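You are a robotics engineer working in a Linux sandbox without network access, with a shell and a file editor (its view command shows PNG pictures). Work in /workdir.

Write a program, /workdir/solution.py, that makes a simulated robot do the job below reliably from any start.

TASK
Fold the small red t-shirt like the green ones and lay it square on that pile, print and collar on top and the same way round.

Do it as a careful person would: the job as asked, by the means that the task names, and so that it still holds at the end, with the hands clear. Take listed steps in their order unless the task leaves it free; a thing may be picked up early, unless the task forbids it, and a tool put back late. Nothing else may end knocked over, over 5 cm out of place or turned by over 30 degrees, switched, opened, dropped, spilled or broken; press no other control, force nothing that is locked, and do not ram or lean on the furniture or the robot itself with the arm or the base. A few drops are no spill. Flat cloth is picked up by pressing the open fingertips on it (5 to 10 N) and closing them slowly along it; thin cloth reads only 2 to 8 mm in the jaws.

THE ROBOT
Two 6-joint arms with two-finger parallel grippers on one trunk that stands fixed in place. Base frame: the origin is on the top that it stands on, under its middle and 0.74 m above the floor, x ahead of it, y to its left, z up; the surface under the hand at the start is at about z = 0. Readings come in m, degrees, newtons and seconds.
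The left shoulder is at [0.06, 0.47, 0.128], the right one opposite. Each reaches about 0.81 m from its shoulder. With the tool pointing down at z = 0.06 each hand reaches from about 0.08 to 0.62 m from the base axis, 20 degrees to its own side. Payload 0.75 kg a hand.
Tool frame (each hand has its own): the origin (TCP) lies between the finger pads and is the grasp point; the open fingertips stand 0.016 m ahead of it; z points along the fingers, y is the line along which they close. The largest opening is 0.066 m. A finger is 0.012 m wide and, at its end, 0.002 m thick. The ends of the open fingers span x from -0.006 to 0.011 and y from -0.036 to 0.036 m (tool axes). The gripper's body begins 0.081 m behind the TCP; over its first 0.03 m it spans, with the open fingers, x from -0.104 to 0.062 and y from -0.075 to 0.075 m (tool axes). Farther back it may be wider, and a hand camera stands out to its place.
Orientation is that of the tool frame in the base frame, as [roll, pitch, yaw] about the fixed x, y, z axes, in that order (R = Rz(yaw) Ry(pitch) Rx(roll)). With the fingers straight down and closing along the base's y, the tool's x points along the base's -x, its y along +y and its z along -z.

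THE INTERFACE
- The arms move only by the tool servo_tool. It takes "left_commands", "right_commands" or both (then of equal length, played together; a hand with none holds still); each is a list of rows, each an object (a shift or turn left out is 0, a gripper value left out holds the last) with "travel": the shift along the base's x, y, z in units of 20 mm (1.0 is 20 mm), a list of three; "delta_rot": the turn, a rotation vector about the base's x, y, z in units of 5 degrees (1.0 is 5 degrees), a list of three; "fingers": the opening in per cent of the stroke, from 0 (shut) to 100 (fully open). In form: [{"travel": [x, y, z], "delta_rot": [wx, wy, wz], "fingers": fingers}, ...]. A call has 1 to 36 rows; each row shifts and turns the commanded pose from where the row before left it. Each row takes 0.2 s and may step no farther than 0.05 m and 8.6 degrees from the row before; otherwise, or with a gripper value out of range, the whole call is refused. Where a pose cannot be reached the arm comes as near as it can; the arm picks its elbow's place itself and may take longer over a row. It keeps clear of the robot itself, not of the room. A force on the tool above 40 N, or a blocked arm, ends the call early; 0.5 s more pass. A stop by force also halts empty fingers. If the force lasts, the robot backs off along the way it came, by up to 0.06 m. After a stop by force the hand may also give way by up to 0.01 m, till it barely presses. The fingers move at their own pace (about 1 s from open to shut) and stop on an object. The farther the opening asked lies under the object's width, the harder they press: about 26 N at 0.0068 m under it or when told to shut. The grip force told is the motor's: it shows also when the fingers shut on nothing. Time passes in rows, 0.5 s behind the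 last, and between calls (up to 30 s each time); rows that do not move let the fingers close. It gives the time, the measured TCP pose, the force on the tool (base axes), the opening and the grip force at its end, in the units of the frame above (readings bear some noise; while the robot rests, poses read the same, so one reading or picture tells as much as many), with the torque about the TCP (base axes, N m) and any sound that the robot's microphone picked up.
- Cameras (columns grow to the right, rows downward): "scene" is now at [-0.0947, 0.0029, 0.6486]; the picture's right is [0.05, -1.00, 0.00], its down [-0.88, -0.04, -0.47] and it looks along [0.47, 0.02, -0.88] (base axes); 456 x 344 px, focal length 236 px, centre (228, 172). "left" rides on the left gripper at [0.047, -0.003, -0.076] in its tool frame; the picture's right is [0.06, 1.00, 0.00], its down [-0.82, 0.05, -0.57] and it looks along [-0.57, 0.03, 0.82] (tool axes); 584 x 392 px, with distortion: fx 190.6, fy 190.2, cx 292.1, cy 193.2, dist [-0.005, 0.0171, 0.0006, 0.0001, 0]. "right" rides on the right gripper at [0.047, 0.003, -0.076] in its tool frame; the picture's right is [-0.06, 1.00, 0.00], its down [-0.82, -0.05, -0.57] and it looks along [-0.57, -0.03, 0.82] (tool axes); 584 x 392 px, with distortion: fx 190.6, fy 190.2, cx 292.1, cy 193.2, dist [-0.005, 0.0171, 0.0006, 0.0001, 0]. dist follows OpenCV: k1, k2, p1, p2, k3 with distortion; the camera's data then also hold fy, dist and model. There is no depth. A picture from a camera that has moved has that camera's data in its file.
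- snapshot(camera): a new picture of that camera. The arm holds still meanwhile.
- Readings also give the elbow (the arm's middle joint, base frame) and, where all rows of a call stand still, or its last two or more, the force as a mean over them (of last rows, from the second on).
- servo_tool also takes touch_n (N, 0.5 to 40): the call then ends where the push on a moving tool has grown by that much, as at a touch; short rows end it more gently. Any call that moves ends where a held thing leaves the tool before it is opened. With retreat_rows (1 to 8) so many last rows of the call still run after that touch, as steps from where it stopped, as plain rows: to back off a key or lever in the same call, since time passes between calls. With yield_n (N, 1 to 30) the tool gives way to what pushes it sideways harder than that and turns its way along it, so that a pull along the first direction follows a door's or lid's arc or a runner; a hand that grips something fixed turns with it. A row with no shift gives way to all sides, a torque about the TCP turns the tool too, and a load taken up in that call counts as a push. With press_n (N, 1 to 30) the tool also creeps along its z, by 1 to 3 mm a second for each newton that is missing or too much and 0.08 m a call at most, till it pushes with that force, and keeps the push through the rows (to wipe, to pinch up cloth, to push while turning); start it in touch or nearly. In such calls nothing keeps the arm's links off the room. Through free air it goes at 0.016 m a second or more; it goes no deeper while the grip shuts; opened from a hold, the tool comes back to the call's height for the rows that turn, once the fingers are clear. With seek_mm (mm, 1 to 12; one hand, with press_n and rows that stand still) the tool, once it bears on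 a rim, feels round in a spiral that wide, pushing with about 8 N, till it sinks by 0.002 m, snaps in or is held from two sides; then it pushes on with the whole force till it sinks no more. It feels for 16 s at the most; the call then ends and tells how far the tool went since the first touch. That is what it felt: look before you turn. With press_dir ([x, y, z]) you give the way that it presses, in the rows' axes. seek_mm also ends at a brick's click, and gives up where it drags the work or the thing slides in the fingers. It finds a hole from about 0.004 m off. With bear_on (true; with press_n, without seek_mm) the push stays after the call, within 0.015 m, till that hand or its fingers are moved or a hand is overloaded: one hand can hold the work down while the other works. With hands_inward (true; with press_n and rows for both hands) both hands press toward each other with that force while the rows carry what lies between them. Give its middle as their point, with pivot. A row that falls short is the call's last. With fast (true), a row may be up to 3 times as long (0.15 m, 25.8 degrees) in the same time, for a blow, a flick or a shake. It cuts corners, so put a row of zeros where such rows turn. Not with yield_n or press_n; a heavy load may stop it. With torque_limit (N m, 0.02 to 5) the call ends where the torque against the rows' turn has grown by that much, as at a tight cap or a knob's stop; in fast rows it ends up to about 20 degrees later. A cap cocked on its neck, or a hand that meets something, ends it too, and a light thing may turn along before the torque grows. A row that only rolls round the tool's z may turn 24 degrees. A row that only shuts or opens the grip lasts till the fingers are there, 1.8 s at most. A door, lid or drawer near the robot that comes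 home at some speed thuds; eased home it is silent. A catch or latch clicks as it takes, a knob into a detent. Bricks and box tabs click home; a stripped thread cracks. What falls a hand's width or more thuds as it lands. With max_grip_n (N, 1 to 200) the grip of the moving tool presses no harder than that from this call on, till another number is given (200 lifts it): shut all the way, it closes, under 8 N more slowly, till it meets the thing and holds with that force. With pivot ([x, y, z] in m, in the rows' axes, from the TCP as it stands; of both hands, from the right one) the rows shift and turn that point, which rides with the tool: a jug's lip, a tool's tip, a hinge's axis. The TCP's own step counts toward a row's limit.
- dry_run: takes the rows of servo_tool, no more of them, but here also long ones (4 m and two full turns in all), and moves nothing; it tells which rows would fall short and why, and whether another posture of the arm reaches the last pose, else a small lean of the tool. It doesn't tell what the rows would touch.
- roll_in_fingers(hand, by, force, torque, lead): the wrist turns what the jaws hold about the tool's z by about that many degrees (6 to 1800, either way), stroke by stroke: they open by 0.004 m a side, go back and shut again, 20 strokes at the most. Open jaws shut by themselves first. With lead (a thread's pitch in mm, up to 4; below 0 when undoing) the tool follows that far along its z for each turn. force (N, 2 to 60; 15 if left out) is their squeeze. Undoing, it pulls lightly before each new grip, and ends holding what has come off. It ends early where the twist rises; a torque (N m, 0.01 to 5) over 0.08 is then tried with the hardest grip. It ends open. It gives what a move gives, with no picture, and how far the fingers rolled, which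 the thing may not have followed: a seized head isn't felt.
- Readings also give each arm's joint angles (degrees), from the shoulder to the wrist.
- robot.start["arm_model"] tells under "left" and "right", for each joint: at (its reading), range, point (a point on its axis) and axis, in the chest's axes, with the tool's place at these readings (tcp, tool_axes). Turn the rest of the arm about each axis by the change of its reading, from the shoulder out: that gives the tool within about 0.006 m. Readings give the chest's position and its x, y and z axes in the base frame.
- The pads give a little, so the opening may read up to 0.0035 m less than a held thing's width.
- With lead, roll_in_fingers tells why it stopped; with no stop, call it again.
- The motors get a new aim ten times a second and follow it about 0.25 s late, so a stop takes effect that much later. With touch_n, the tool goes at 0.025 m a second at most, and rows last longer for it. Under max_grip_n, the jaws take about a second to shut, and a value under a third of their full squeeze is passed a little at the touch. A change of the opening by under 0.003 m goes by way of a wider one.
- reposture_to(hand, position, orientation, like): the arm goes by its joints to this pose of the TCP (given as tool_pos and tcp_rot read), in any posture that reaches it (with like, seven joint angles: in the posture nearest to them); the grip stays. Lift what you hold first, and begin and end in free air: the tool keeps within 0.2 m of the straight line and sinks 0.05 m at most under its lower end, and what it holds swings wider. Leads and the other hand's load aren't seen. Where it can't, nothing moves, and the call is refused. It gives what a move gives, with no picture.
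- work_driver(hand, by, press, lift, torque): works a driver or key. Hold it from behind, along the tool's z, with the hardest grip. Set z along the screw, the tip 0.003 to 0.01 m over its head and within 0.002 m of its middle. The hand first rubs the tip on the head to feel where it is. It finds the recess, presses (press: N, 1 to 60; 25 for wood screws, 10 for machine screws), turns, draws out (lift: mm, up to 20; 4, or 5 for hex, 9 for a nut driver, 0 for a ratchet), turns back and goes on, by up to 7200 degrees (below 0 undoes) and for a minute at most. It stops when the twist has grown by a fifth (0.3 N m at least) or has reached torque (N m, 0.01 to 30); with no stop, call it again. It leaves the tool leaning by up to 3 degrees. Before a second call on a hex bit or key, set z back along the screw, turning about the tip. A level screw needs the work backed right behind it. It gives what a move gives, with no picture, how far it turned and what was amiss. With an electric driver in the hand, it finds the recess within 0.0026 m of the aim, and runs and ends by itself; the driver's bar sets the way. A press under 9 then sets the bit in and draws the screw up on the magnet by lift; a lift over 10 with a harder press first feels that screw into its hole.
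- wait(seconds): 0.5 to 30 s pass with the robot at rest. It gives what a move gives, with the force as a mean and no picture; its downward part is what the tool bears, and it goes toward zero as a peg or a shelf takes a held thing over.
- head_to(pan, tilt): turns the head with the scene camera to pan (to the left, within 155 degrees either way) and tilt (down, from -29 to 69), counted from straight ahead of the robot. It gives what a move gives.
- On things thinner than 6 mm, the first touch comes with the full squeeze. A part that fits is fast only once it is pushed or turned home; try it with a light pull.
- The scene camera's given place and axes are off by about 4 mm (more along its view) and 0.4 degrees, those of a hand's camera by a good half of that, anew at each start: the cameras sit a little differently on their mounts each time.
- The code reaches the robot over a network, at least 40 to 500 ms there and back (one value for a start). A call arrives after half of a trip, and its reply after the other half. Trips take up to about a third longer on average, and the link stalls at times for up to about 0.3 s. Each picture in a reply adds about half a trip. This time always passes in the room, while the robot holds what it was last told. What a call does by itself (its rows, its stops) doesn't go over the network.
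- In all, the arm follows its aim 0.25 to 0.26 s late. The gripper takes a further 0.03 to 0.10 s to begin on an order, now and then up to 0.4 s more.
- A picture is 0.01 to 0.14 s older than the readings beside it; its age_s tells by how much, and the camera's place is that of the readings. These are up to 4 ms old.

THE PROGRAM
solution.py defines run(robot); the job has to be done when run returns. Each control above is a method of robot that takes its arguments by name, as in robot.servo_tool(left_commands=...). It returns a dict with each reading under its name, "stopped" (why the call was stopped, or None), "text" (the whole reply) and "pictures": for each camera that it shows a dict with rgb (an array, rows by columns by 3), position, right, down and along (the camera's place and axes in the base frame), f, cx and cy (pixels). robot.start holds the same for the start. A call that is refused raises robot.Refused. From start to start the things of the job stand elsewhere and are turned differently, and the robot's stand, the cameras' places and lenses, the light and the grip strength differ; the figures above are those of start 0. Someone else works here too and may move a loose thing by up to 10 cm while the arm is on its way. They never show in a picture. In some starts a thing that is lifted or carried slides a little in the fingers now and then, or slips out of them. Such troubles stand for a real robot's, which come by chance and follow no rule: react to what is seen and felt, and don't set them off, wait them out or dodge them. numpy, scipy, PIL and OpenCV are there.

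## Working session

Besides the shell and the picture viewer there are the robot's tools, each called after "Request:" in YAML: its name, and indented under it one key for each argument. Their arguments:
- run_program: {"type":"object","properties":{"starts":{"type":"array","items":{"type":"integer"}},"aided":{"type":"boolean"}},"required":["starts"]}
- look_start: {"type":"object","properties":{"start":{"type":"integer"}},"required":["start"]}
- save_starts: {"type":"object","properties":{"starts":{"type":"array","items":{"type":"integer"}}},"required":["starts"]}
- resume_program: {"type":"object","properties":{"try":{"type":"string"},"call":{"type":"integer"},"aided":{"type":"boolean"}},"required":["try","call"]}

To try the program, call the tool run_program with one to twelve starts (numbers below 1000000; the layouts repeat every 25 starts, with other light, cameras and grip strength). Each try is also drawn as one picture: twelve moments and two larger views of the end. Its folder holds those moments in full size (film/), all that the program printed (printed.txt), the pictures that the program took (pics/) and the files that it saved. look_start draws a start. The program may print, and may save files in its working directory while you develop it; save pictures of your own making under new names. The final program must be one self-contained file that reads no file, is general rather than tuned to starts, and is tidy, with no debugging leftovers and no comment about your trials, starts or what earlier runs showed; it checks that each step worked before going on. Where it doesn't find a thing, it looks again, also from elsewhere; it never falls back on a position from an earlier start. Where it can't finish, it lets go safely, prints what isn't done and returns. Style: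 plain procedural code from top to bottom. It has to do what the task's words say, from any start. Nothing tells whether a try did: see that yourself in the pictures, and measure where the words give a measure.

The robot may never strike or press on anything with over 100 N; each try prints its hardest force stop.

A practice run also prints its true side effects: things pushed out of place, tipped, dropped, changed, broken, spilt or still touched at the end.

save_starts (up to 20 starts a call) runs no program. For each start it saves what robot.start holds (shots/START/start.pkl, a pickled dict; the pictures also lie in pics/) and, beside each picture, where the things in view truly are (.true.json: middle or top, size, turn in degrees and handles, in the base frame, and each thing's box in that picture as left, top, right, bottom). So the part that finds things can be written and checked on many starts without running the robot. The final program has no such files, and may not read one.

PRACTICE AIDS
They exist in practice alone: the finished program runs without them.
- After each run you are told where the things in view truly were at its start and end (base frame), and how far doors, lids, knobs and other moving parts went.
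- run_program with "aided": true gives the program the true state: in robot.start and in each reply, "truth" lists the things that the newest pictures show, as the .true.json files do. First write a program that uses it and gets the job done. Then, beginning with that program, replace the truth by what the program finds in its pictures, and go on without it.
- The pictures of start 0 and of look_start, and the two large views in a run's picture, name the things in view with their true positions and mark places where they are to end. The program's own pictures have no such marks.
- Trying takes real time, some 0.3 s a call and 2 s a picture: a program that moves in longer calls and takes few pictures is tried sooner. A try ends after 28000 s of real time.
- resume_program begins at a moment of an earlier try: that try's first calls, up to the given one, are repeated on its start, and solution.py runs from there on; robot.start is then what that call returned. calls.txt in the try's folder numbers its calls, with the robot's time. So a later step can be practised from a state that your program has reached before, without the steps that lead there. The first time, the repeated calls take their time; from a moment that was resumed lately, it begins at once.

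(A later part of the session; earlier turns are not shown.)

```bash
cd /workdir && cp dev/main.py dev/main_040.py && wc -l dev/main.py && cat dev/main.py | sed -n 1,420p
```

```text
973 dev/main.py
"""Fold the red t-shirt like the green ones and lay it on their pile.

The spread shirt is turned sideways, its sides are folded in and its collar is folded over onto its hem. The
folded shirt is then slid up to the pile, drawn onto it by one corner and squared up.

Lengths are in metres, forces in newtons, leans of the tool in degrees and all other angles in radians.
"""
import cv2
import numpy as np
from scipy.ndimage import map_coordinates
from scipy.optimize import least_squares
from scipy.spatial.transform import Rotation

SIDE = {"left": 1, "right": -1}
HAND = {1: "left", -1: "right"}
UP = np.array([0.0, 0.0, 1.0])

STROKE = 0.066                 # the fingers' largest opening
TIP = 0.016                    # the fingertips stand this far ahead of the TCP
WRIST = 0.216                  # from the fingertips back to the wrist's middle
ARM = 0.606                    # from the shoulder to the wrist, stretched out

PINCH_FORCE = 9                # push on the cloth while the fingers close
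CLOTH = 0.0016                 # the least opening of fingers that have a hold of cloth
RETRY_LEANS = (0, 3, -2, 5, 1)  # added to the fingers' lean at each attempt of a pinch
RESERVE = 0.023                # a sleeve's fold is first aimed this far short, and then finished by sight
PILE_TOP = 0.042               # height of the pile of two folded shirts
TOW_BEARING = np.radians(143.5)  # from a folded shirt's collar round to its corner at the left end of the fold
NEAT = 0.025                   # how far size and edges may differ from the pile's

WOOD = np.array([1.16, 1.0, 0.77])  # red, green and blue of the table in neutral light
CELL = 0.002                   # cell size of the top view of the table
MAP = np.stack(np.broadcast_arrays(*np.ogrid[0:0.85:CELL, -0.6:0.95:CELL], 0.0), axis=-1)

state = {}                     # the last readings, the last look at the scene and each hand's commanded pose


# ---------------------------------------------------------------- geometry

def unit(vector):
    return vector / max(np.linalg.norm(vector), 1e-9)


def at_height(point, z):
    return np.array([point[0], point[1], z])


def heading(angle):
    return np.array([np.cos(angle), np.sin(angle), 0.0])


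def bearing(vector):
    return np.arctan2(vector[1], vector[0])


def angle_between(first, second):
    return np.arctan2(np.cross(first, second)[2], first @ second)


def yawed(angle):
    return Rotation.from_rotvec(angle * UP)


def steps(count):
    return np.linspace(0, 1, count + 1)[1:]


def shifted(points, pivot, shift):
    """Points after a slide over the table; `shift` is x, y and a turn about the pivot."""
    return pivot + at_height(shift, 0) + yawed(shift[2]).apply(points - pivot)


def pointing_down(facing):
    """Fingers down, closing across `facing`, with the hand's camera looking along it."""
    return Rotation.from_matrix(np.column_stack([-facing, np.cross(UP, facing), -UP]))


def leaned(turn, toward, degrees):
    """Swing the fingertips toward a level direction."""
    return Rotation.from_rotvec(np.cross(toward, UP) * np.radians(degrees)) * turn


def outward_of(hand, point):
    return unit(at_height(point - state["shoulder"][hand], 0))


def reachable(hand, tip, turn):
    """Whether the arm takes this pose with both its elbow and its wrist well short of straight."""
    fingers = turn.apply(UP)
    arm = tip - WRIST * fingers - state["shoulder"][hand]
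    stretch = np.linalg.norm(arm)
    if not 0.17 < stretch < ARM - 0.02:
        return False
    forearm_slope = np.arccos(stretch / ARM) - np.arcsin(arm[2] / stretch)
    return fingers @ (np.sin(forearm_slope) * unit(at_height(arm, 0)) + np.cos(forearm_slope) * UP) < -0.2


def within_reach(hand, tip, turn, toward=None):
    """Lean the tool, along its arm's direction unless told another, as little as the arm needs."""
    if toward is None:
        toward = outward_of(hand, tip)
    for degrees in sorted(range(-60, 61), key=abs):
        if reachable(hand, tip, leaned(turn, toward, degrees)):
            return leaned(turn, toward, degrees)
    raise RuntimeError("the shirt is out of reach")


def wrist_roll(hand, tip, turn):
    """The tool's turn about the vertical, counted from the arm's own direction, and its lean."""
    lean = Rotation.align_vectors([turn.apply(UP)], [-UP])[0]
    return angle_between(outward_of(hand, tip), (lean.inv() * turn).apply([-1, 0, 0])), lean.as_rotvec()


def route(hand, start, goal, width):
    """Waypoints along a straight line that turn the wrist the way round that it can go."""
    roll_a, lean_a = wrist_roll(hand, *start[:2])
    roll_b, lean_b = wrist_roll(hand, *goal[:2])
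    path = []
    for t in steps(8):
        tip = start[0] + t * (goal[0] - start[0])
        facing = yawed(roll_a + t * (roll_b - roll_a)).apply(outward_of(hand, tip))
        turn = Rotation.from_rotvec(lean_a + t * (lean_b - lean_a)) * pointing_down(facing)
        path.append((tip, within_reach(hand, tip, turn), width))
    return path


# ---------------------------------------------------------------- moving

def measured(hand):
    """Fingertip position and tool orientation, as the motors read them."""
    turn = Rotation.from_euler("xyz", state["reading"][hand + "_tcp_rot"], degrees=True)
    return np.array(state["reading"][hand + "_tool_pos"]) + TIP * turn.apply(UP), turn


def opening(hand):
    return state["reading"][hand + "_width"]


def move(robot, paths, step=0.045, rest=0, **options):
    """Take the hands together through their lists of (fingertip, orientation, opening). Tells if they arrived."""
    rows = {hand: [] for hand in paths}
    for goals in zip(*paths.values()):
        shifts, spins = {}, {}
        for hand, (tip, turn, _) in zip(paths, goals):
            last_tip, last_turn = state[hand]
            shifts[hand] = tip - last_tip - TIP * (turn.apply(UP) - last_turn.apply(UP))
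            spins[hand] = (turn * last_turn.inv()).as_rotvec(degrees=True)
            state[hand] = (tip, turn)
        count = 1 + int(max(max(np.linalg.norm(shifts[hand]) / step, np.linalg.norm(spins[hand]) / 8.4)
                            for hand in paths))
        for hand, (_, _, width) in zip(paths, goals):
            row = {"travel": (shifts[hand] / count / 0.02).tolist(), "delta_rot": (spins[hand] / count / 5).tolist()}
            if width is not None:
                row["fingers"] = float(np.clip(100 * width / STROKE, 0, 100))
            rows[hand] += [row] * count
    for hand in paths:
        rows[hand] += [{}] * rest
    for first in range(0, max(map(len, rows.values())), 36):
        commands = {hand + "_commands": rows[hand][first:first + 36] for hand in paths}
        state["reading"] = robot.servo_tool(**commands, **options)
        if state["reading"]["stopped"]:
            break
    if state["reading"]["stopped"] or any(np.linalg.norm(measured(hand)[0] - state[hand][0]) > 0.04 for hand in paths):
        state.update({hand: measured(hand) for hand in paths})
        return False
    return True


def park(robot):
    """Raise the hands and take them to the sides, out of the scene camera's way, with the elbows up."""
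    paths = {}
    for hand, side in SIDE.items():
        tip, turn = state[hand]
        above = at_height(tip, max(tip[2], 0.13))
        aside = np.array([0.38, side * 0.42, 0.30])
        paths[hand] = [(above, within_reach(hand, above, turn), None)]
        paths[hand] += route(hand, paths[hand][0], (aside, pointing_down(heading(0))), None)
    move(robot, paths)
    for hand in SIDE:
        tip, turn, _ = paths[hand][-1]
        try:
            state["reading"] = robot.reposture_to(hand=hand, position=(tip - TIP * turn.apply(UP)).tolist(),
                                                  orientation=turn.as_euler("xyz", degrees=True).tolist(),
                                                  like=[10, 0, 0, 80, 0, 105, 10])
            state[hand] = measured(hand) if state["reading"]["stopped"] else (tip, turn)
        except robot.Refused:
            print("The", hand, "arm keeps its posture.")


def travel(robot, goals, widths):
    """Take the hands through free air to poses over the cloth."""
    paths = {}
    for hand, (tip, turn) in goals.items():
        paths[hand] = route(hand, state[hand], (at_height(tip, max(tip[2], 0.13)), turn), widths[hand])
        paths[hand].append((tip, within_reach(hand, tip, turn), None))
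    return move(robot, paths)


def bear_down(robot, hands, force):
    """Command the hands lower till each presses with about this force. The farther out, the softer the arm."""
    for _ in range(12):
        paths = {}
        for hand in hands:
            tip, turn = state[hand]
            missing = force - state["reading"][hand + "_contact_force"][2]
            softness = np.sum((tip - state["shoulder"][hand])[:2] ** 2) / 330
            if missing > 0.25 * force:
                paths[hand] = [(tip - np.clip(missing * softness, 0.001, 0.005) * UP, turn, None)]
        if not paths:
            return
        move(robot, paths)


def press(robot, goals, force):
    """Set the fingertips down on the cloth and press."""
    paths = {}
    for hand, (tip, turn) in goals.items():
        lowest = np.abs(turn.as_matrix()[2, :2]) @ (0.008, opening(hand) / 2 + 0.002)
        paths[hand] = [(tip + (lowest + gap) * UP, turn, None) for gap in (0.02, 0.001)]
    move(robot, paths, step=0.015)
    bear_down(robot, goals, force)


def let_go(robot, hands, width=0.03):
    """Open about the lower finger, then draw the fingers out along themselves."""
    paths = {}
    for hand in hands:
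        tip, turn = state[hand]
        raised = tip + abs(turn.apply([0, 1, 0])[2]) * width / 2 * UP
        paths[hand] = [(tip + t * (raised - tip), turn, t * width) for t in (0.4, 0.8, 1, 1)]
        for back in (0.015, 0.035, 0.06):
            point = raised - back * turn.apply(UP)
            paths[hand].append((point, within_reach(hand, point, turn), None))
    move(robot, paths)


def set_down(robot, hand):
    """Lower the hand till it touches what lies under it, and let go."""
    tip, turn = state[hand]
    if tip[2] > 0.03:
        move(robot, {hand: [(at_height(tip, 0.02), turn, None)]}, step=0.005, touch_n=6)
    let_go(robot, [hand])


# ---------------------------------------------------------------- seeing

def take_picture(robot, camera):
    """A new picture, with its colour cast taken out by the wood of the table."""
    picture = robot.snapshot(camera=camera)["pictures"][camera]
    rgb = picture["rgb"].astype(np.float32)
    smooth = cv2.blur(rgb, (5, 5))
    r, g, b = cv2.split(smooth)
    wood = smooth[(r > 1.25 * b) & (r < 1.5 * g) & (g > 60)]
    if len(wood) > 2000:
        rgb *= WOOD / np.median(wood / wood[:, 1:2], axis=0)
    return dict(picture, rgb=rgb)


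def redness(picture):
    """Above zero where the picture shows red cloth."""
    r, g, b = cv2.split(cv2.GaussianBlur(picture["rgb"], (0, 0), 0.6))
    return (r - 2 * g + np.minimum(b, g)) / (r + 15) - 0.2


def greenness(picture):
    """Above zero where the picture shows green cloth."""
    r, g, b = cv2.split(cv2.GaussianBlur(picture["rgb"], (0, 0), 0.6))
    return (g - np.maximum(r, 1.08 * b)) / (g + 15) - 0.01


def woodiness(picture):
    """Above zero where the picture shows the bare table."""
    r, g, b = cv2.split(cv2.GaussianBlur(picture["rgb"], (0, 0), 0.8))
    warm = (r > 1.15 * b) & (r > g) & (redness(picture) < 0)
    bright = g > 0.5 * np.percentile(np.append(g[warm], 100), 80)
    return (warm & bright & (np.abs(b / (r + 1) * WOOD[0] / WOOD[2] - 1) < 0.27)).astype(np.float32) - 0.5


def cleaned(mask, size):
    return cv2.morphologyEx(mask.astype(np.uint8), cv2.MORPH_OPEN, np.ones((size, size)))


def bridged(mask, size):
    return cv2.morphologyEx(mask, cv2.MORPH_CLOSE, np.ones((size, size)))


def widened(mask, size):
    return cv2.dilate(mask, np.ones((size, size)))


def pixels_of(picture, points):
    """Where points of the base frame show in a picture of the scene camera."""
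    offset = points - picture["position"]
    depth = np.maximum(offset @ picture["along"], 1e-3)
    return np.stack([picture["cx"] + picture["f"] * (offset @ picture["right"]) / depth,
                     picture["cy"] + picture["f"] * (offset @ picture["down"]) / depth], axis=-1)


def rays_of(picture, pixels):
    lens = np.array([[picture["f"], 0, picture["cx"]], [0, picture.get("fy", picture["f"]), picture["cy"]], [0, 0, 1]])
    flat = cv2.undistortPoints(np.array(pixels, float).reshape(-1, 1, 2), lens,
                               np.array(picture.get("dist", np.zeros(5)), float))[:, 0]
    return flat[:, :1] * picture["right"] + flat[:, 1:] * picture["down"] + picture["along"]


def on_plane(eye, rays, height):
    return eye + rays * (height - eye[2]) / np.minimum(rays[:, 2:], -0.1)


def from_above(picture, score, height):
    """Where a score of the scene picture is positive, drawn on the level plane at that height."""
    pixels = pixels_of(picture, MAP + height * UP).astype(np.float32)
    return (cv2.remap(score, pixels, None, cv2.INTER_LINEAR, borderValue=-1) > 0).astype(np.uint8)


def largest_blot(mask):
    contours = cv2.findContours(cleaned(mask, 3), cv2.RETR_EXTERNAL, cv2.CHAIN_APPROX_NONE)[0]
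    return max(contours, key=cv2.contourArea, default=None)


def patch_of(mask, height):
    """The largest blot of a top view: its middle, its outline and a map of distances to that outline."""
    contour = largest_blot(mask)
    if contour is None or cv2.contourArea(contour) * CELL ** 2 < 0.012:
        return None
    mask = cv2.drawContours(np.zeros_like(mask), [contour], 0, 1, -1)
    outside = cv2.distanceTransform(1 - mask, cv2.DIST_L2, 5)
    inside = cv2.distanceTransform(mask, cv2.DIST_L2, 5)
    distance = cv2.GaussianBlur(np.where(mask, 0.5 - inside, outside - 0.5) * CELL, (0, 0), 1.2)
    return {"middle": MAP[mask > 0].mean(axis=0), "outline": MAP[contour[:, 0, 1], contour[:, 0, 0]],
            "distance": distance, "height": height}


def distance_to(patch, points):
    """Distance from a patch's outline: below zero inside it."""
    cells = (points - MAP[0, 0])[:, :2].T / CELL
    return map_coordinates(patch["distance"], cells, order=1, mode="nearest", output=float)


def edge_along(patch, start, direction):
    """Where a line from a point inside a patch leaves it."""
    line = start + np.outer(np.arange(0, 0.5, 0.001), direction)
    inside = np.flatnonzero(distance_to(patch, line) < 0)
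    if len(inside) == 0:
        raise RuntimeError("the shirt does not lie as expected")
    return at_height(line[inside[-1]], patch["height"])


def footprint(picture, score, bottom, top):
    """The plan of a folded shirt with its print: what its silhouettes at its bottom and its top have in common."""
    common = np.ones(MAP.shape[:2], np.uint8)
    for height in (bottom, top):
        contour = largest_blot(bridged(cleaned(from_above(picture, score, height), 3), 23))
        if contour is None:
            return None
        common &= cv2.fillConvexPoly(np.zeros_like(common), cv2.convexHull(contour), 1)
    return patch_of(common, (bottom + top) / 2)


def rectangle(patch, roughly):
    """A patch with the middle, axes and size of a folded shirt whose collar lies roughly in the given direction."""
    rim = patch["outline"] - patch["middle"]
    angles = bearing(roughly) + np.radians(np.arange(-45, 45))
    angle = min(angles, key=lambda a: np.ptp(rim @ heading(a)) * np.ptp(rim @ heading(a + np.pi / 2)))
    for _ in range(2):
        u, v = rim @ heading(angle), rim @ heading(angle + np.pi / 2)
        sides = [(np.abs(u) < 0.33 * np.ptp(u)) & (sign * v > 0) for sign in (1, -1)]
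        angle += np.mean([np.polyfit(u[side], v[side], 1)[0] for side in sides])
    along, across = heading(angle), heading(angle + np.pi / 2)
    left, right = (np.mean(rim[side] @ across) for side in sides)
    low, high = np.percentile(rim @ along, [4, 99.5])
    return dict(patch, middle=patch["middle"] + (low + high) / 2 * along + (left + right) / 2 * across,
                along=along, across=across, length=high - low + CELL, width=left - right + CELL)


def print_on(picture, score, patch, height):
    """The middle of the print on a folded shirt, or None if no print shows."""
    printed = from_above(picture, -score, height) & (patch["distance"] < -0.008)
    return MAP[printed > 0].mean(axis=0) if printed.sum() >= 50 else None


def green_pile(picture):
    """The pile's rectangle; its collar is at the end away from the print."""
    score = greenness(picture)
    patch = footprint(picture, score, 0.2 * PILE_TOP, 0.85 * PILE_TOP)
    printed = patch and print_on(picture, score, patch, PILE_TOP)
    if printed is None:
        return None
    silhouette = from_above(picture, score, patch["height"]) & (patch["distance"] < 0.04)
    return dict(rectangle(patch, patch["middle"] - printed), silhouette=silhouette)


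def follow_pile(picture, pile):
    """Bring the pile's place up to date, though most of it may be hidden. Tells if it has been moved."""
    green = from_above(picture, greenness(picture), pile["height"])
    nearby = np.linalg.norm(MAP - pile["middle"], axis=-1) < 0.26
    log("pile strays", np.sum(nearby & (cleaned(green, 7) > widened(pile["silhouette"], 9))))  # DEV
    if np.sum(nearby & (cleaned(green, 7) > widened(pile["silhouette"], 9))) < 300:
        return False
    evidence = green - from_above(picture, woodiness(picture), pile["height"]).astype(np.float32)
    fit = cv2.matchTemplate(np.pad(evidence, 60), pile["silhouette"].astype(np.float32), cv2.TM_CCORR)
    cells = np.subtract(np.unravel_index(fit.argmax(), fit.shape), 60)
    pile["middle"] = pile["middle"] + at_height(CELL * cells, 0)
    pile["silhouette"] = np.roll(pile["silhouette"], cells, (0, 1))
    return True


def folded_shirt(picture, roughly, base):
    """The rectangle of the folded red shirt, taken to lie on a surface of the given height."""
    patch = footprint(picture, redness(picture), base + 0.004, base + 0.016)
    return patch and dict(rectangle(patch, roughly), base=base)


def spread_shirt(patch):
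    """A patch with the axes, hem and length of the spread shirt, found from its mirror symmetry."""
    middle = patch["middle"]
    rim = patch["outline"] - middle

    def asymmetry(angle):
        across = np.cross(UP, heading(angle))
```

```bash
cd /workdir && cat dev/main.py | sed -n 421,1100p
```

```text
        return np.abs(distance_to(patch, middle + rim - 2 * np.outer(rim @ across, across))).mean()

    along = heading(min(np.radians(np.arange(-90, 90, 0.5)), key=asymmetry))
    across = np.cross(UP, along)
    if rim[np.argmax(np.abs(rim @ across))] @ along < 0:
        along, across = -along, -across
    u, v = rim @ along, rim @ across
    hem = np.median(u[(u < 0) & (np.abs(v) < 0.5 * v.max())]) - CELL / 2
    return dict(patch, hem=middle + hem * along, along=along, across=across, length=u.max() - hem, span=np.ptp(v))


def search(robot, what, finder):
    """Look for a thing with the hands out of the way, turning the head till all of it shows."""
    if any(state[hand][0][2] < 0.27 for hand in SIDE):
        park(robot)
    for pan, tilt in ((12, 55), (-15, 55), (38, 50), (5, 40), (12, 68)):
        if np.abs(np.subtract(state["reading"]["head pan, tilt"], (pan, tilt))).max() > 2:
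            state["reading"] = robot.head_to(pan=pan, tilt=tilt)
        state["scene"] = picture = take_picture(robot, "scene")
        found = finder(picture)
        if found is not None:
            pixels = pixels_of(picture, found["outline"] + found["height"] * UP)
            if (pixels > 6).all() and (pixels < np.array(picture["rgb"].shape[1::-1]) - 7).all():
                return found
    raise RuntimeError(what + " is not in view")


def find_shirt(robot, height):
    return search(robot, "the red shirt",
                  lambda picture: patch_of(from_above(picture, redness(picture), height), height))


def find_folded(robot, roughly, base):
    return search(robot, "the red shirt", lambda picture: folded_shirt(picture, roughly, base))


def find_pile(robot):
    return search(robot, "the green pile", green_pile)


def shirt_has_moved(robot):
    """Whether the shirt shows where it did not at the last search. Other red things do not count."""
    before, now = (cleaned(redness(picture) > 0, 3) for picture in (state["scene"], take_picture(robot, "scene")))
    blots = cv2.connectedComponents(widened(before | now, 5))[1]
    shirt = blots == np.bincount(blots[before > 0]).argmax()
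    log("shirt strays", round(np.sum(shirt & (now > widened(before, 5))) / before[shirt].sum(), 3))  # DEV
    return np.sum(shirt & (now > widened(before, 5))) > 0.03 * before[shirt].sum()


def room_around(picture):
    """A map of distances to whatever is neither bare table nor the red shirt."""
    r, g, b = cv2.split(cv2.GaussianBlur(picture["rgb"], (0, 0), 0.8))
    free = bridged(from_above(picture, np.minimum(r - 1.15 * b, r - g), 0), 9)
    return {"distance": CELL * cv2.distanceTransform(free, cv2.DIST_L2, 5)}


def rim_rays(picture):
    """Sight lines to the places where red cloth borders on the bare table."""
    score = redness(picture)
    red = cleaned(score > 0, 3)
    other = cleaned((woodiness(picture) < 0) & (red == 0), 2)
    other[[0, -1]] = other[:, [0, -1]] = 1
    rim = (red & widened(1 - red, 3)) > widened(other, 7)
    slope = np.stack(np.gradient(score), axis=-1)[rim]
    refined = np.argwhere(rim) - np.clip(slope * (score[rim] / ((slope ** 2).sum(axis=1) + 1e-6))[:, None], -1, 1)
    return rays_of(picture, refined[::1 + len(refined) // 400, ::-1]) if len(refined) >= 30 else None


def outline_error(robot, hand, patch, spot):
    """How far the hand truly is from its reading: match the shirt's outline in its camera to the scene's."""
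    picture = take_picture(robot, hand)
    rays = rim_rays(picture)
    if rays is None:
        return None
    tip = measured(hand)[0]

    def rim(error):
        spin = Rotation.from_rotvec(error[3:])
        eye = tip + error[:3] + spin.apply(picture["position"] - tip)
        points = on_plane(eye, spin.apply(rays), patch["height"])
        return points, 0.002 + 0.05 * ((points - eye) @ picture["along"]) ** 2

    def misfit(error):
        points, blur = rim(error)
        terms = distance_to(patch, points) / blur
        return np.concatenate([terms / (1 + terms ** 2) ** 0.3, error[:3] / 0.004, error[3:] / 0.02])

    error = least_squares(misfit, np.zeros(6), x_scale=[0.005] * 3 + [0.03] * 3, max_nfev=30).x
    points, blur = rim(error)
    misses = np.abs(distance_to(patch, points))
    log("hand_error", hand, np.round(error[:3] * 1000, 1), np.round(np.degrees(error[3:]), 1), np.mean(misses < 2 * blur).round(2))  # DEV
    if np.mean(misses < 2 * blur) < 0.55 or np.linalg.norm(error[:3]) > 0.045:
        return None
    near = points[(np.linalg.norm(points - spot, axis=1) < 0.05) & (misses < 0.015)]
    local = least_squares(lambda shift: np.append(distance_to(patch, near + at_height(shift, 0)), shift), [0.0, 0.0],
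                          x_scale=0.005, max_nfev=10).x
    return at_height(error[:2] + local, 0), Rotation.from_rotvec(error[3:])


def corner_error(robot, hand, patch, spot):
    """How far the hand truly is from its reading, judged by where its camera sees a corner of the folded shirt."""
    picture = take_picture(robot, hand)
    red = cleaned(redness(picture) > 0, 5)
    if not red.any():
        return None
    seen = on_plane(picture["position"], rays_of(picture, np.argwhere(red)[:, ::-1]), patch["height"])
    out = unit(at_height(spot - patch["middle"], 0))
    corners = []
    for points in (patch["outline"], seen):
        points = points[np.linalg.norm((points - spot)[:, :2], axis=1) < 0.08]
        if len(points) < 10:
            return None
        reach = points @ out
        flanks = points[reach > reach.max() - 0.016] @ np.cross(UP, out)
        corners.append(reach.max() * out + (flanks.min() + flanks.max()) / 2 * np.cross(UP, out))
    log("corner_error", np.round((corners[0] - corners[1]) * 1000, 1))  # DEV
    if np.linalg.norm(corners[0] - corners[1]) > 0.045:
        return None
    return corners[0] - corners[1], Rotation.identity()


def track(picture, patch, pivot, out, guess):
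    """How the part of the shirt that stays on the table, inside the pivot, has slid since `patch` was seen."""
    rays = rim_rays(picture)
    if rays is None:
        return guess
    seen = on_plane(picture["position"], rays, patch["height"])
    seen = seen[(seen - shifted(pivot, pivot, guess)) @ yawed(guess[2]).apply(out) < -0.02]

    def misfit(shift, scale):
        terms = distance_to(patch, pivot + yawed(-shift[2]).apply(seen - pivot - at_height(shift, 0))) / scale
        return np.concatenate([terms / (1 + terms ** 2) ** 0.4, (shift - guess) / [0.02, 0.02, 0.05]])

    shift = guess
    for scale in (0.02, 0.006, 0.002):
        shift = least_squares(misfit, shift, args=(scale,), x_scale=[0.01, 0.01, 0.05], max_nfev=20).x
    log("track", np.round(guess, 3), np.round(shift, 3), len(seen), np.mean(np.abs(misfit(shift, 0.002)) < 1).round(2))  # DEV
    return shift


def follow_shirt(robot, shirt, out):
    """Look again, and bring the shirt's axes up to date from the side that lies opposite `out`."""
    patch = find_shirt(robot, 0.003)
    guess = sum(((patch["outline"] @ axis).min() - (shirt["outline"] @ axis).min()) * axis
                for axis in (out, shirt["along"]))
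    pivot = shirt["hem"] + shirt["length"] / 2 * shirt["along"] + 0.07 * out
    shift = track(state["scene"], shirt, pivot, out, guess)
    return {**shirt, **patch, "hem": shifted(shirt["hem"], pivot, shift),
            "along": yawed(shift[2]).apply(shirt["along"]), "across": yawed(shift[2]).apply(shirt["across"])}


# ---------------------------------------------------------------- handling the cloth

def slide(robot, spots, pivot, shift, width=0.008, force=6):
    """Slide and turn the shirt with fingertips pressed on it at the given spots. Gives the turn that was made."""
    count = 2 + int((np.linalg.norm(shift[:2]) + 0.22 * abs(shift[2])) / 0.025)
    between = np.mean(list(spots.values()), axis=0)
    paths = {}
    for hand, spot in spots.items():
        facing = bearing(outward_of(hand, pivot + at_height(shift, 0) / 2)) - shift[2] / 2
        paths[hand] = []
        for t in np.linspace(0, 1, count + 1):
            point = shifted(spot + 0.025 * min(1, 3 * t) * (spot - between), pivot, t * shift)
            turn = pointing_down(heading(facing + t * shift[2]))
            paths[hand].append((point, within_reach(hand, point + 0.02 * outward_of(hand, point), turn)))
    above = {hand: (path[0][0] + 0.035 * UP, path[0][1]) for hand, path in paths.items()}
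    if not travel(robot, above, dict.fromkeys(spots, width)) or shirt_has_moved(robot):
        return yawed(0)
    press(robot, {hand: path[0] for hand, path in paths.items()}, force)
    for hand, path in paths.items():
        paths[hand] = [(at_height(point, state[hand][0][2]), turn, None) for point, turn in path[1:]]
    move(robot, paths, press_n=force - 1, press_dir=[0, 0, -1])
    log("SLID")  # DEV
    move(robot, {hand: [(state[hand][0] + 0.06 * UP, state[hand][1], None)] for hand in spots}, step=0.025)
    return yawed(np.mean([(state[hand][1] * above[hand][1].inv()).as_rotvec()[2] for hand in spots]))


def grip_at(edge, out, toward):
    """A place on the shirt's edge, the way out of the cloth there, and the way along it that the hand faces."""
    return edge, out, np.cross(UP, out) * np.sign(np.cross(UP, out) @ toward)


def close_on_cloth(robot, grips, widths, leans):
    """Shut the pressed fingers slowly, easing their lean so that the inner one stays down on the cloth."""
    turns = {hand: state[hand][1] for hand in grips}
    closed = 0
    for _ in range(3):
        paths = {hand: [] for hand in grips}
        for hand, (_, out, _) in grips.items():
            sink = widths[hand] / 2 * np.radians(leans[0] - 2)
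            for t in steps(8)[int(8 * closed):]:
                tip = state[hand][0] - sink * ((1 - closed) ** 2 - (1 - t) ** 2) * UP
                turn = leaned(turns[hand], out, (leans[0] - leans[1]) * min(1, 1.6 * t))
                paths[hand].append((tip, turn, (1 - t) * widths[hand]))
        if move(robot, paths, rest=2):
            return
        closed = np.clip(min(1 - opening(hand) / widths[hand] for hand in grips), 0, 0.9)
        bear_down(robot, grips, PINCH_FORCE)


def pinch(robot, patch, grips, depth, leans, splay=0, locate=outline_error, hover=0.07):
    """Pinch up the shirt's edge at each hand's place, with one finger `depth` inside it and the other outside.

    `leans` is the fingers' lean toward the cloth before and after they close; `splay` leans two wrists apart.
    Gives how far each hand truly is from its reading, or None if a hand got no hold.
    """
    goals, above, widths, errors = {}, {}, {}, {}
    for hand, (edge, out, facing) in grips.items():
        rim = [(edge_along(patch, edge - 0.06 * out + aside * facing, out) - edge) @ out
               for aside in (-0.007, 0, 0.006)]
        widths[hand] = min(0.06, 2 * (np.ptp(rim) + depth + 0.007))
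        tip = edge + (max(rim) + 0.007 - widths[hand] / 2) * out
        turn = within_reach(hand, tip, leaned(leaned(pointing_down(facing), -facing, splay), -out, leans[0]), facing)
        goals[hand] = (tip, turn)
        above[hand] = (tip - hover * turn.apply(UP) + 0.002 * splay * facing, turn)
    if not travel(robot, above, widths) or shirt_has_moved(robot):
        return None
    for hand, (tip, turn) in goals.items():
        found = locate(robot, hand, patch, grips[hand][0])
        if found is None:
            return None
        errors[hand], twist = found
        goals[hand] = (tip - errors[hand], within_reach(hand, tip - errors[hand], twist.inv() * turn, grips[hand][2]))
    press(robot, goals, PINCH_FORCE)
    if leans[0] == 8: [take_picture(robot, hand) for hand in grips]  # DEV
    close_on_cloth(robot, grips, widths, leans)
    log("PINCH", [round(opening(hand) * 1000, 1) for hand in grips], "of", [int(widths[hand] * 1000) for hand in grips], round(splay, 1))  # DEV
    if all(opening(hand) >= CLOTH for hand in grips):
        return {hand: at_height(errors[hand], 0.001 - measured(hand)[0][2]) for hand in grips}
    move(robot, {hand: [(state[hand][0] + rise * UP, state[hand][1], part * widths[hand])
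                        for rise, part in ((0.004, 0.3), (0.008, 0.7), (0.02, 1), (0.05, 1))] for hand in grips})
    return None


def fold_over(robot, patch, grips, errors, crease, out, arc, drift):
    """Carry the pinched edge in an arc over the crease and set it down. Tells if the hands kept their hold.

    If one loses it on the way, the edge is laid down on the side of the crease that is nearer.
    """
    shift = track(take_picture(robot, "scene"), patch, crease, out, 0.005 * out)
    crease, out = shifted(crease, crease, shift), yawed(shift[2]).apply(out)
    paths = {}
    for hand, error in errors.items():
        tip, turn = measured(hand)[0] + error, state[hand][1]
        radius = (tip - crease) @ out
        log("radius", round(radius, 3))  # DEV
        foot = at_height(tip - radius * out, 0) - error
        facing = grip_at(tip, out, grips[hand][2])[2]
        swivel = arc["swivel"] * angle_between(grips[hand][1], out)
        tip_in = arc["tip_in"] + max(0, np.degrees(np.arcsin((yawed(swivel) * turn).apply(UP) @ facing)) - 4)
        paths[hand] = []
        for t in steps(14):
            point = foot + radius * np.cos(t * np.pi) * out + min(1, 1.5 * t) * drift.get(hand, 0)
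            point[2] += np.hypot(arc["end_height"] * min(1, 2 * t), arc["rise"] * radius * np.sin(t * np.pi))
            pose = leaned(leaned(yawed(t * swivel) * turn, facing, -t * tip_in), out, t * arc["trail"])
            paths[hand].append((point, within_reach(hand, point, pose), None))
    if move(robot, paths):
        return True
    log("HELD False", [round(opening(hand) * 1000, 1) for hand in paths])  # DEV
    done = min(np.argmin([np.linalg.norm(goal[0] - state[hand][0]) for goal in path]) for hand, path in paths.items())
    move(robot, {hand: path[done:] if done > 8 else path[done::-1] for hand, path in paths.items()})
    return False


def draw_in(robot, shirt, hand, crease, out):
    """Look how far the fold is short of a point of the crease, and draw the held edge on till it gets there."""
    picture = take_picture(robot, "scene")
    rays = rim_rays(picture)
    short = 0.5 * RESERVE
    if rays is not None:
        shift = track(picture, shirt, crease, out, 0.005 * out)
        seen = on_plane(picture["position"], rays, 0.008) - shifted(crease, crease, shift)
        fold = seen[(seen @ out > -0.03) & (np.abs(seen @ shirt["along"]) < 0.07)]
        if len(fold) >= 5:
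            short = np.median(fold @ out)
        log("SHORT", hand, round(1000 * short, 1), len(fold))  # DEV
    tip = state[hand][0] - np.clip(2 * short, 0, 0.06) * out
    move(robot, {hand: [(tip, within_reach(hand, tip, state[hand][1]), None)]}, step=0.012)
    take_picture(robot, "scene")  # DEV


# ---------------------------------------------------------------- folding

def sideways_shift(shirt):
    """The slide that lays the spread shirt across the table where there is room, and the side its collar goes to."""
    room = room_around(state["scene"])
    choices = []
    for side in (1, -1):
        for offset in np.arange(0.0, 0.125, 0.01):
            shift = at_height(np.array([0.34, side * offset, 0]) - shirt["middle"],
                              angle_between(shirt["along"], heading(side * 1.62)))
            gap = min(distance_to(room, shifted(shirt["outline"], shirt["middle"], part)).min()
                      for part in (0.4 * shift, 0.7 * shift, shift, shift - [0.075, 0, 0]))
            cost = -10 * min(gap, 0.03) + 0.3 * np.linalg.norm(shift[:2]) + 0.05 * abs(shift[2]) + abs(offset - 0.05)
            choices.append((cost, shift, side))
    return min(choices, key=lambda choice: choice[0])[1:]


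def lay_sideways(robot):
    """Turn the spread shirt so that one hand has its collar end and the other its hem."""
    for _ in range(7):
        shirt = spread_shirt(find_shirt(robot, 0.002))
        shift, side = sideways_shift(shirt)
        log("sideways", side, shift.round(3))  # DEV
        if np.all(np.abs(shift) < (0.025, 0.04, 0.14)):
            brief("flat", shirt)  # DEV
            return shirt
        up, out = shirt["length"] * shirt["along"], side * 0.245 * shirt["span"] * shirt["across"]
        spots = {HAND[side]: shirt["hem"] + 0.79 * up + out, HAND[-side]: shirt["hem"] + 0.1 * up - out}
        slide(robot, spots, shirt["middle"], shift)
    raise RuntimeError("the shirt does not slide into place")


def fold_side(robot, shirt, side, width, place):
    """Fold one side in to leave a strip of the given width, with one hand at the cuff and the other at the hem."""
    arc = {"rise": 0.7, "end_height": 0.019, "trail": 38, "tip_in": 0, "swivel": 1}
    collar_side = 1 if shirt["along"][1] > 0 else -1
    cuff_hand, hem_hand = HAND[collar_side], HAND[-collar_side]
    retries = list(RETRY_LEANS)
    for _ in range(9):
        hem, along, out = shirt["hem"], shirt["along"], side * shirt["across"]
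        middle = hem + shirt["length"] / 2 * along
        sleeve = shirt["outline"][(shirt["outline"] - middle) @ along > 0] - hem
        chest = hem + (np.mean(sleeve[sleeve @ out > (sleeve @ out).max() - 0.006] @ along) - 0.005) * along
        edges = {cuff_hand: edge_along(shirt, chest, out), hem_hand: edge_along(shirt, hem + 0.025 * along, out)}
        log("SIDE", [int(1000 * (edge - hem) @ out) for edge in edges.values()], middle.round(3), round(np.degrees(bearing(along)), 1))  # DEV
        other_side = np.mean([(hem - edge_along(shirt, middle + end * along, -out)) @ out for end in (-0.18, -0.09)])
        crease = width - other_side + 0.003 if other_side < 0.7 * width else width / 2 + 0.0085
        grips = {hand: grip_at(edge, out, outward_of(hand, edge + 0.15 * out))
                 for hand, edge in edges.items() if (edge - hem) @ out > crease + 0.028}
        if not grips:
            return shirt
        if np.linalg.norm((place - middle) * [1, 0.5, 0]) > 0.03:
            spots = {HAND[end * collar_side]: middle + (0.36 * end * shirt["length"] - 0.015) * along
                     for end in (1, -1)}
            slide(robot, spots, middle, place - middle)
            shirt = follow_shirt(robot, shirt, -out)
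        elif retries:
            errors = pinch(robot, shirt, grips, 0.012, np.add((7, 2.5), retries.pop(0)))
            if errors:
                drift = {cuff_hand: 2 * (width / 2 + RESERVE - crease) * out + 0.01 * UP}
                held = fold_over(robot, shirt, grips, errors, middle + crease * out, out, arc, drift)
                if held and cuff_hand in grips:
                    draw_in(robot, shirt, cuff_hand, chest + (width / 2 + 0.002) * out, out)
                let_go(robot, grips)
            shirt = follow_shirt(robot, shirt, out)
    raise RuntimeError("a side of the shirt does not stay folded in")


def shoulder_grips(strip):
    """Where the hands take the shoulders of the strip, whose collar points at the robot."""
    left = -strip["across"]
    grips = {}
    for hand, side in SIDE.items():
        reach = strip["outline"] @ (0.5 * strip["along"] + 0.87 * side * left)
        corner = strip["outline"][reach > reach.max() - 0.003].mean(axis=0)
        out = yawed(-side * 0.38).apply(strip["along"])
        grips[hand] = grip_at(edge_along(strip, corner - 0.013 * side * left - 0.05 * out, out), out, side * left)
    return grips


def fold_end(robot, along, length):
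    """Turn the strip's collar toward the robot and fold it over onto the hem. Gives the way that it then points."""
    arc = {"rise": 0.57, "end_height": 0.026, "trail": 20, "tip_in": 10, "swivel": 1.6}
    retries = list(RETRY_LEANS)
    for _ in range(10):
        strip = rectangle(find_shirt(robot, 0.005), along)
        brief("strip", strip)  # DEV
        middle, along = strip["middle"], strip["along"]
        if strip["length"] < 1.3 * length:
            return -along
        shift = at_height(np.array([0.365, 0, 0]) - middle, angle_between(along, heading(np.pi)))
        if np.any(np.abs(shift) > (0.025, 0.035, 0.14)):
            collar_side = 1 if along[1] > 0 else -1
            spots = {HAND[end * collar_side]: middle + end * (strip["length"] / 2 - 0.04) * along for end in (1, -1)}
            along = slide(robot, spots, middle, shift).apply(along)
            log("along", round(np.degrees(bearing(along))))  # DEV
        elif retries:
            grips = shoulder_grips(strip)
            splay = max(0, 280 * (0.14 - (grips["right"][0] - grips["left"][0]) @ strip["across"]))
            errors = pinch(robot, strip, grips, 0.014, np.add((8, 3), retries.pop(0)), splay)
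            if errors:
                drift = {hand: (0.008 - 0.009 * side) * strip["across"] for hand, side in SIDE.items()}
                crease = middle + (strip["length"] / 2 - length - 0.037) * along
                fold_over(robot, strip, grips, errors, crease, along, arc, drift)
                [take_picture(robot, camera) for camera in ("scene", "left", "right")]  # DEV
                let_go(robot, grips)
    raise RuntimeError("the shirt does not stay folded in half")


# ---------------------------------------------------------------- stacking

def leading_corner(pack):
    """The folded shirt's corner at the left end of its fold, and the direction from its middle to there."""
    out = unit(pack["width"] * pack["across"] - pack["length"] * pack["along"])
    return edge_along(pack, pack["middle"], out), out


def shift_onto(pack, pile):
    """The slide that would lay the folded shirt square on the pile."""
    return at_height(pile["middle"] - pack["middle"], angle_between(pack["along"], pile["along"]))


def edge_error(pack, pile):
    """About how far the folded shirt's edges lie from the pile's through its being shifted and turned."""
    shift = shift_onto(pack, pile)
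    return max(abs(shift @ pile["along"]), abs(shift @ pile["across"])) + 0.08 * abs(shift[2])


def tow(robot, pack, pile):
    """Pinch a corner of the folded shirt and draw it along its diagonal onto the pile, steering by sight."""
    corner, out = leading_corner(pack)
    grip = grip_at(corner, out, outward_of("left", corner + 0.15 * out))
    errors = pinch(robot, pack, {"left": grip}, 0.011, (15, 7), locate=corner_error, hover=0.04)
    if errors is None:
        return
    error = errors["left"] + pack["base"] * UP
    held = at_height(measured("left")[0] + error, 0)
    end = shifted(held, pack["middle"], shift_onto(pack, pile))
    ahead = yawed(TOW_BEARING).apply(pile["along"])
    aside = np.cross(UP, ahead)
    run_up = np.clip(np.linalg.norm(end - held), 0.01, 0.27)
    entry = end - run_up * ahead
    upright = yawed(angle_between(out, ahead)) * pointing_down(grip[2])

    def draw(points):
        path = []
        for point in points:
            to_go = min(1, np.linalg.norm(end - point) / 0.27)
            tip = at_height(point, PILE_TOP + 0.013 + min(0.05, 0.12 * to_go)) - error
            path.append((tip, within_reach("left", tip, leaned(upright, -ahead, 10 * (1 - to_go))), None))
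        return move(robot, {"left": path}, step=0.025)

    going = not follow_pile(take_picture(robot, "scene"), pile) and draw([(held + entry) / 2, entry])
    steer = 0
    for to_go in (0.21, 0.165, 0.12, 0.075):
        if going and run_up > to_go + 0.02:
            going = draw([end - to_go * ahead + steer * aside])
            picture, height = take_picture(robot, "scene"), PILE_TOP + 0.016 - 0.18 * to_go
            seen = footprint(picture, redness(picture), height, height)
            if seen:
                log("mid", round((seen["middle"] - pile["middle"]) @ aside, 3), round(steer, 3))  # DEV
                steer = np.clip(steer - 2 * (seen["middle"] - pile["middle"]) @ aside, -0.035, 0.035)
    if going and run_up > 0.06:
        going = draw([end - 0.035 * ahead + 0.2 * steer * aside])
    for part in (0.7, 1):
        seen = going and folded_shirt(take_picture(robot, "scene"), pile["along"], PILE_TOP)
        if seen:
            here, gap = at_height(state["left"][0] + error, 0), shift_onto(seen, pile)
            log("gap", round(gap @ ahead, 3), round(gap @ aside, 3), round(np.degrees(gap[2]), 1))  # DEV
            steer = np.clip(0.6 * gap @ aside + 0.1 * gap[2], -0.012, 0.012)
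            end = here + np.clip(gap @ ahead, 0, 0.07) * ahead + steer * aside
            going = draw([here + part * (end - here)])
    if going:
        let_go(robot, ["left"], 0.035)
    else:
        log("tow stopped")  # DEV
        set_down(robot, "left")


def staging(pile):
    """Where the folded shirt waits on the table, off the pile's far right corner, and which way it points."""
    for swing in np.arange(0, -1, -0.02):
        middle = pile["middle"] + yawed(swing).apply(0.265 * pile["along"] - 0.22 * pile["across"])
        if middle[0] < 0.6:
            break
    return {"middle": middle, "along": yawed(swing).apply(pile["along"])}


def stack(robot, along):
    """Bring the folded shirt onto the pile and square it up. Gives the two as they were last seen."""
    pile = find_pile(robot)
    nudges = 2
    for attempt in range(1, 16):
        pack = find_folded(robot, along, PILE_TOP)
        follow_pile(state["scene"], pile)
        shift = shift_onto(pack, pile)
        if np.linalg.norm(shift[:2]) <= 0.24: brief("end", pack); log("off", shift.round(3), round(edge_error(pack, pile), 3)); inspect(robot, pack)  # DEV
        if np.linalg.norm(shift[:2]) > 0.24:
            pack, pile = find_folded(robot, along, 0), find_pile(robot)
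            brief("pack", pack); brief("pile", pile)  # DEV
            shift = shift_onto(pack, staging(pile))
            if np.linalg.norm(shift[:2]) > 0.025 or abs(shift[2]) > 0.08 * attempt:
                turn = slide(robot, {"left": pack["middle"] + 0.006 * UP}, pack["middle"], shift, STROKE, 8)
                along = turn.apply(pack["along"])
                log("along", round(np.degrees(bearing(along))))  # DEV
            else:
                tow(robot, pack, pile)
                along = unit(pack["along"] + pile["along"])
        elif shift @ leading_corner(pack)[1] > 0.03:
            tow(robot, pack, pile)
        elif edge_error(pack, pile) > 0.9 * NEAT and nudges:
            nudges -= 1
            with_slack = at_height(shift[:2] + 0.01 * unit(shift[:2]), 1.5 * shift[2])
            slide(robot, {"left": at_height(pack["middle"], pack["height"])}, pack["middle"], with_slack, STROKE, 13)
        else:
            return pack, pile
    raise RuntimeError("the folded shirt does not come onto the pile")


def flaws_of(pack, pile):
    """What the last picture shows to be amiss with the shirt on the pile."""
    printed = print_on(state["scene"], redness(state["scene"]), pack, PILE_TOP + 0.025)
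    log("print", printed is not None and ((printed - pack["middle"]) @ pile["along"]).round(3))  # DEV
    checks = {"its edges are off the pile's": edge_error(pack, pile) > NEAT,
              "its length differs from the pile's": abs(pack["length"] - pile["length"]) > NEAT,
              "its print does not show at the fold": printed is None or (printed - pack["middle"]) @ pile["along"] > 0}
    return [flaw for flaw, found in checks.items() if found]


# ---------------------------------------------------------------- the job

def give_up(robot):
    """Put down what the hands hold and take them clear."""
    state.update({hand: measured(hand) for hand in SIDE})
    try:
        for hand in SIDE:
            if state["reading"][hand + "_finger_force"] > 1:
                set_down(robot, hand)
        park(robot)
    except (RuntimeError, robot.Refused):
        rows = [{"fingers": 60}] + [{"travel": [0, 0, 1]}] * 5
        robot.servo_tool(left_commands=rows, right_commands=rows)


def run(robot):
    state["reading"] = robot.start
    state["shoulder"] = {hand: np.add(robot.start["chest position"], robot.start["arm_model"][hand]["point"][1])
                         for hand in SIDE}
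    state.update({hand: measured(hand) for hand in SIDE})
    variant(robot)  # DEV
    to_do = ["folding the sides in", "folding the shirt in half", "laying it on the pile"]
    try:
        park(robot)
        pile = find_pile(robot)
        brief("pile", pile)  # DEV

        shirt = lay_sideways(robot)
        near = -1 if shirt["across"][0] > 0 else 1
        aside = (shirt["hem"] + shirt["length"] / 2 * shirt["along"])[1]
        shirt = fold_side(robot, shirt, near, pile["width"], np.array([0.34, aside, 0]))
        shirt = fold_side(robot, shirt, -near, pile["width"], np.array([0.27, aside, 0]))
        to_do.pop(0)

        along = fold_end(robot, shirt["along"], pile["length"])
        to_do.pop(0)

        flaws = flaws_of(*stack(robot, along))
        print("The shirt lies folded on the pile" + "".join(", but " + flaw for flaw in flaws) + ".")
    except Exception as trouble:
        import traceback; log(traceback.format_exc())  # DEV
        print("Not done: {} ({}).".format(", ".join(to_do), trouble))
        give_up(robot)
```

```bash
cd /workdir && ls -d runs/* tries/* 2>/dev/null | tail -15; ls; cat iv.py; python3 iv.py 4 040; python3 cs.py 040
```

```text
runs/039_start322
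runs/039_start323
runs/039_start324
runs/040_start313
runs/040_start319
runs/040_start321
runs/040_start324
runs/040_start339
runs/040_start340
runs/040_start341
runs/040_start342
runs/040_start343
runs/040_start345
runs/040_start347
runs/040_start348
__pycache__
ah.py
build.sh
buildx.sh
cal.py
ce.py
cmp.py
crop.py
cs.py
cv.py
dev
dump.py
ec.py
ef.py
eg.py
eh.py
ei.py
ej.py
ek.py
el.py
em.py
en.py
eo.py
ev.py
fs.py
fv.py
gv.py
hm.py
hv.py
im.py
iv.py
iv2.py
mock.py
mont.py
off.py
off2.py
pics
pl.py
rect.py
runs
rv.py
seq.py
shots
sm.py
sm.sh
solution.py
start0
sv.py
t1.py
t2.py
t3.py
t4.py
t5.py
t6.py
t7.py
t8.py
t9.py
tt.py
tv.py
tw.py
uv.py
uw.py
wz.py
zv.py
# iv.py cols RUN [starts]: last left-hand picture (inspection), rectified from above
import sys,glob,pickle,cv2,numpy as np
n=int(sys.argv[1]); ims=[]; W=1600//n; S=0.30
for run in sys.argv[2].split(','):
 for d in sorted(glob.glob(f'runs/{run}_start*'),key=lambda s:int(s.split('start')[-1])):
    s=d.split('start')[-1]
    if len(sys.argv)>3 and s not in sys.argv[3:]: continue
    R=pickle.load(open(d+'/rec.pkl','rb')); p=[r for r in R if r[1]=='left'][-1][2]
    K=np.array([[p['f'],0,p['cx']],[0,p['fy'],p['cy']],[0,0,1]]); M=np.array([p['right'],p['down'],p['along']]); o=np.array(p['position'])
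    f=p['rgb'].astype(float); m=np.argwhere((f[...,0]-2*f[...,1]+np.minimum(f[...,1],f[...,2]))/(f[...,0]+15)>0.3)[:,::-1]
    ray=np.c_[(m-K[:2,2])/p['f'],np.ones(len(m))]@M; q=o+ray*(0.06-o[2])/ray[:,2:]; c=np.percentile(q,[1,99],axis=0).mean(0)
    gc=np.array([*M[0][:2],0]); gc/=np.linalg.norm(gc); gc*=np.sign(gc[1]); ga=np.cross(gc,[0,0,1])
    t=np.linspace(S/2,-S/2,W); P=(c+t[:,None,None]*ga+t[None,:,None]*gc-o)@M.T
    uv=(P[...,:2]/P[...,2:]*p['f']+K[:2,2]).astype(np.float32); i=cv2.remap(p['rgb'],uv,None,cv2.INTER_CUBIC)[:,:,::-1]
    i=np.clip(i*(190/np.percentile(i[...,2],75)),0,255).astype(np.uint8); cv2.putText(i,'s'+s,(5,16),0,0.5,(255,0,0),1); ims.append(i)
while len(ims)%n: ims.append(ims[0]*0)
cv2.imwrite('/workdir/pics/m.png',np.vstack([np.hstack(ims[i:i+n]) for i in range(0,len(ims),n)]))
313 -1 near  91  89  90  94 | far  97 103 100  91 | w 178 181 171 181 190 | pack 205 222
319 +1 near 103  91  94  96 | far  99  94  88  99 | w 187 185 179 177 175 | pack 194 223
321 +1 near 112  92  94  93 | far 106  95  93  99 | w 187 185 179 182 181 | pack 189 221
324 +1 near  97  94  98 100 | far 106  96  93  92 | w 179 183 184 186 185 | pack 200 214
339 +1 near 103  94  98 100 | far 102  99  99  94 | w 184 189 186 191 191 | pack 198 215
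340 -1 near  96  92  96 100 | far 104  91  93  97 | w 179 181 178 182 191 | pack 201 213
341 +1 near 108  91  94  99 | far 109  98  97  92 | w 182 183 182 185 185 | pack 193 211
342 -1 near  94  93  95  96 | far  99  95  94  83 | w 177 183 183 184 185 | pack 206 216
343 +1 near  97  95  97 100 | far 101  98  97  86 | w 183 189 187 185 192 | pack 207 219
345 +1 near 104  92  95  94 | far 100  92  89  93 | w 181 181 177 177 175 | pack 190 211
347 +1 near 102  93  95  94 | far 106  98  96  90 | w 183 185 183 187 187 | pack 195 207
348 -1 near  96  92  94  97 | far 110  98  97  91 | w 177 179 181 183 183 | pack 195 215
[100.  92.  95.  97. 103.  96.  95.  92. 181. 184. 181. 183. 185. 198.
 216.]
[6.  1.4 2.  2.7 4.  3.2 3.5 4.6 3.4 3.  4.2 3.8 5.6 5.8 4.7]
```

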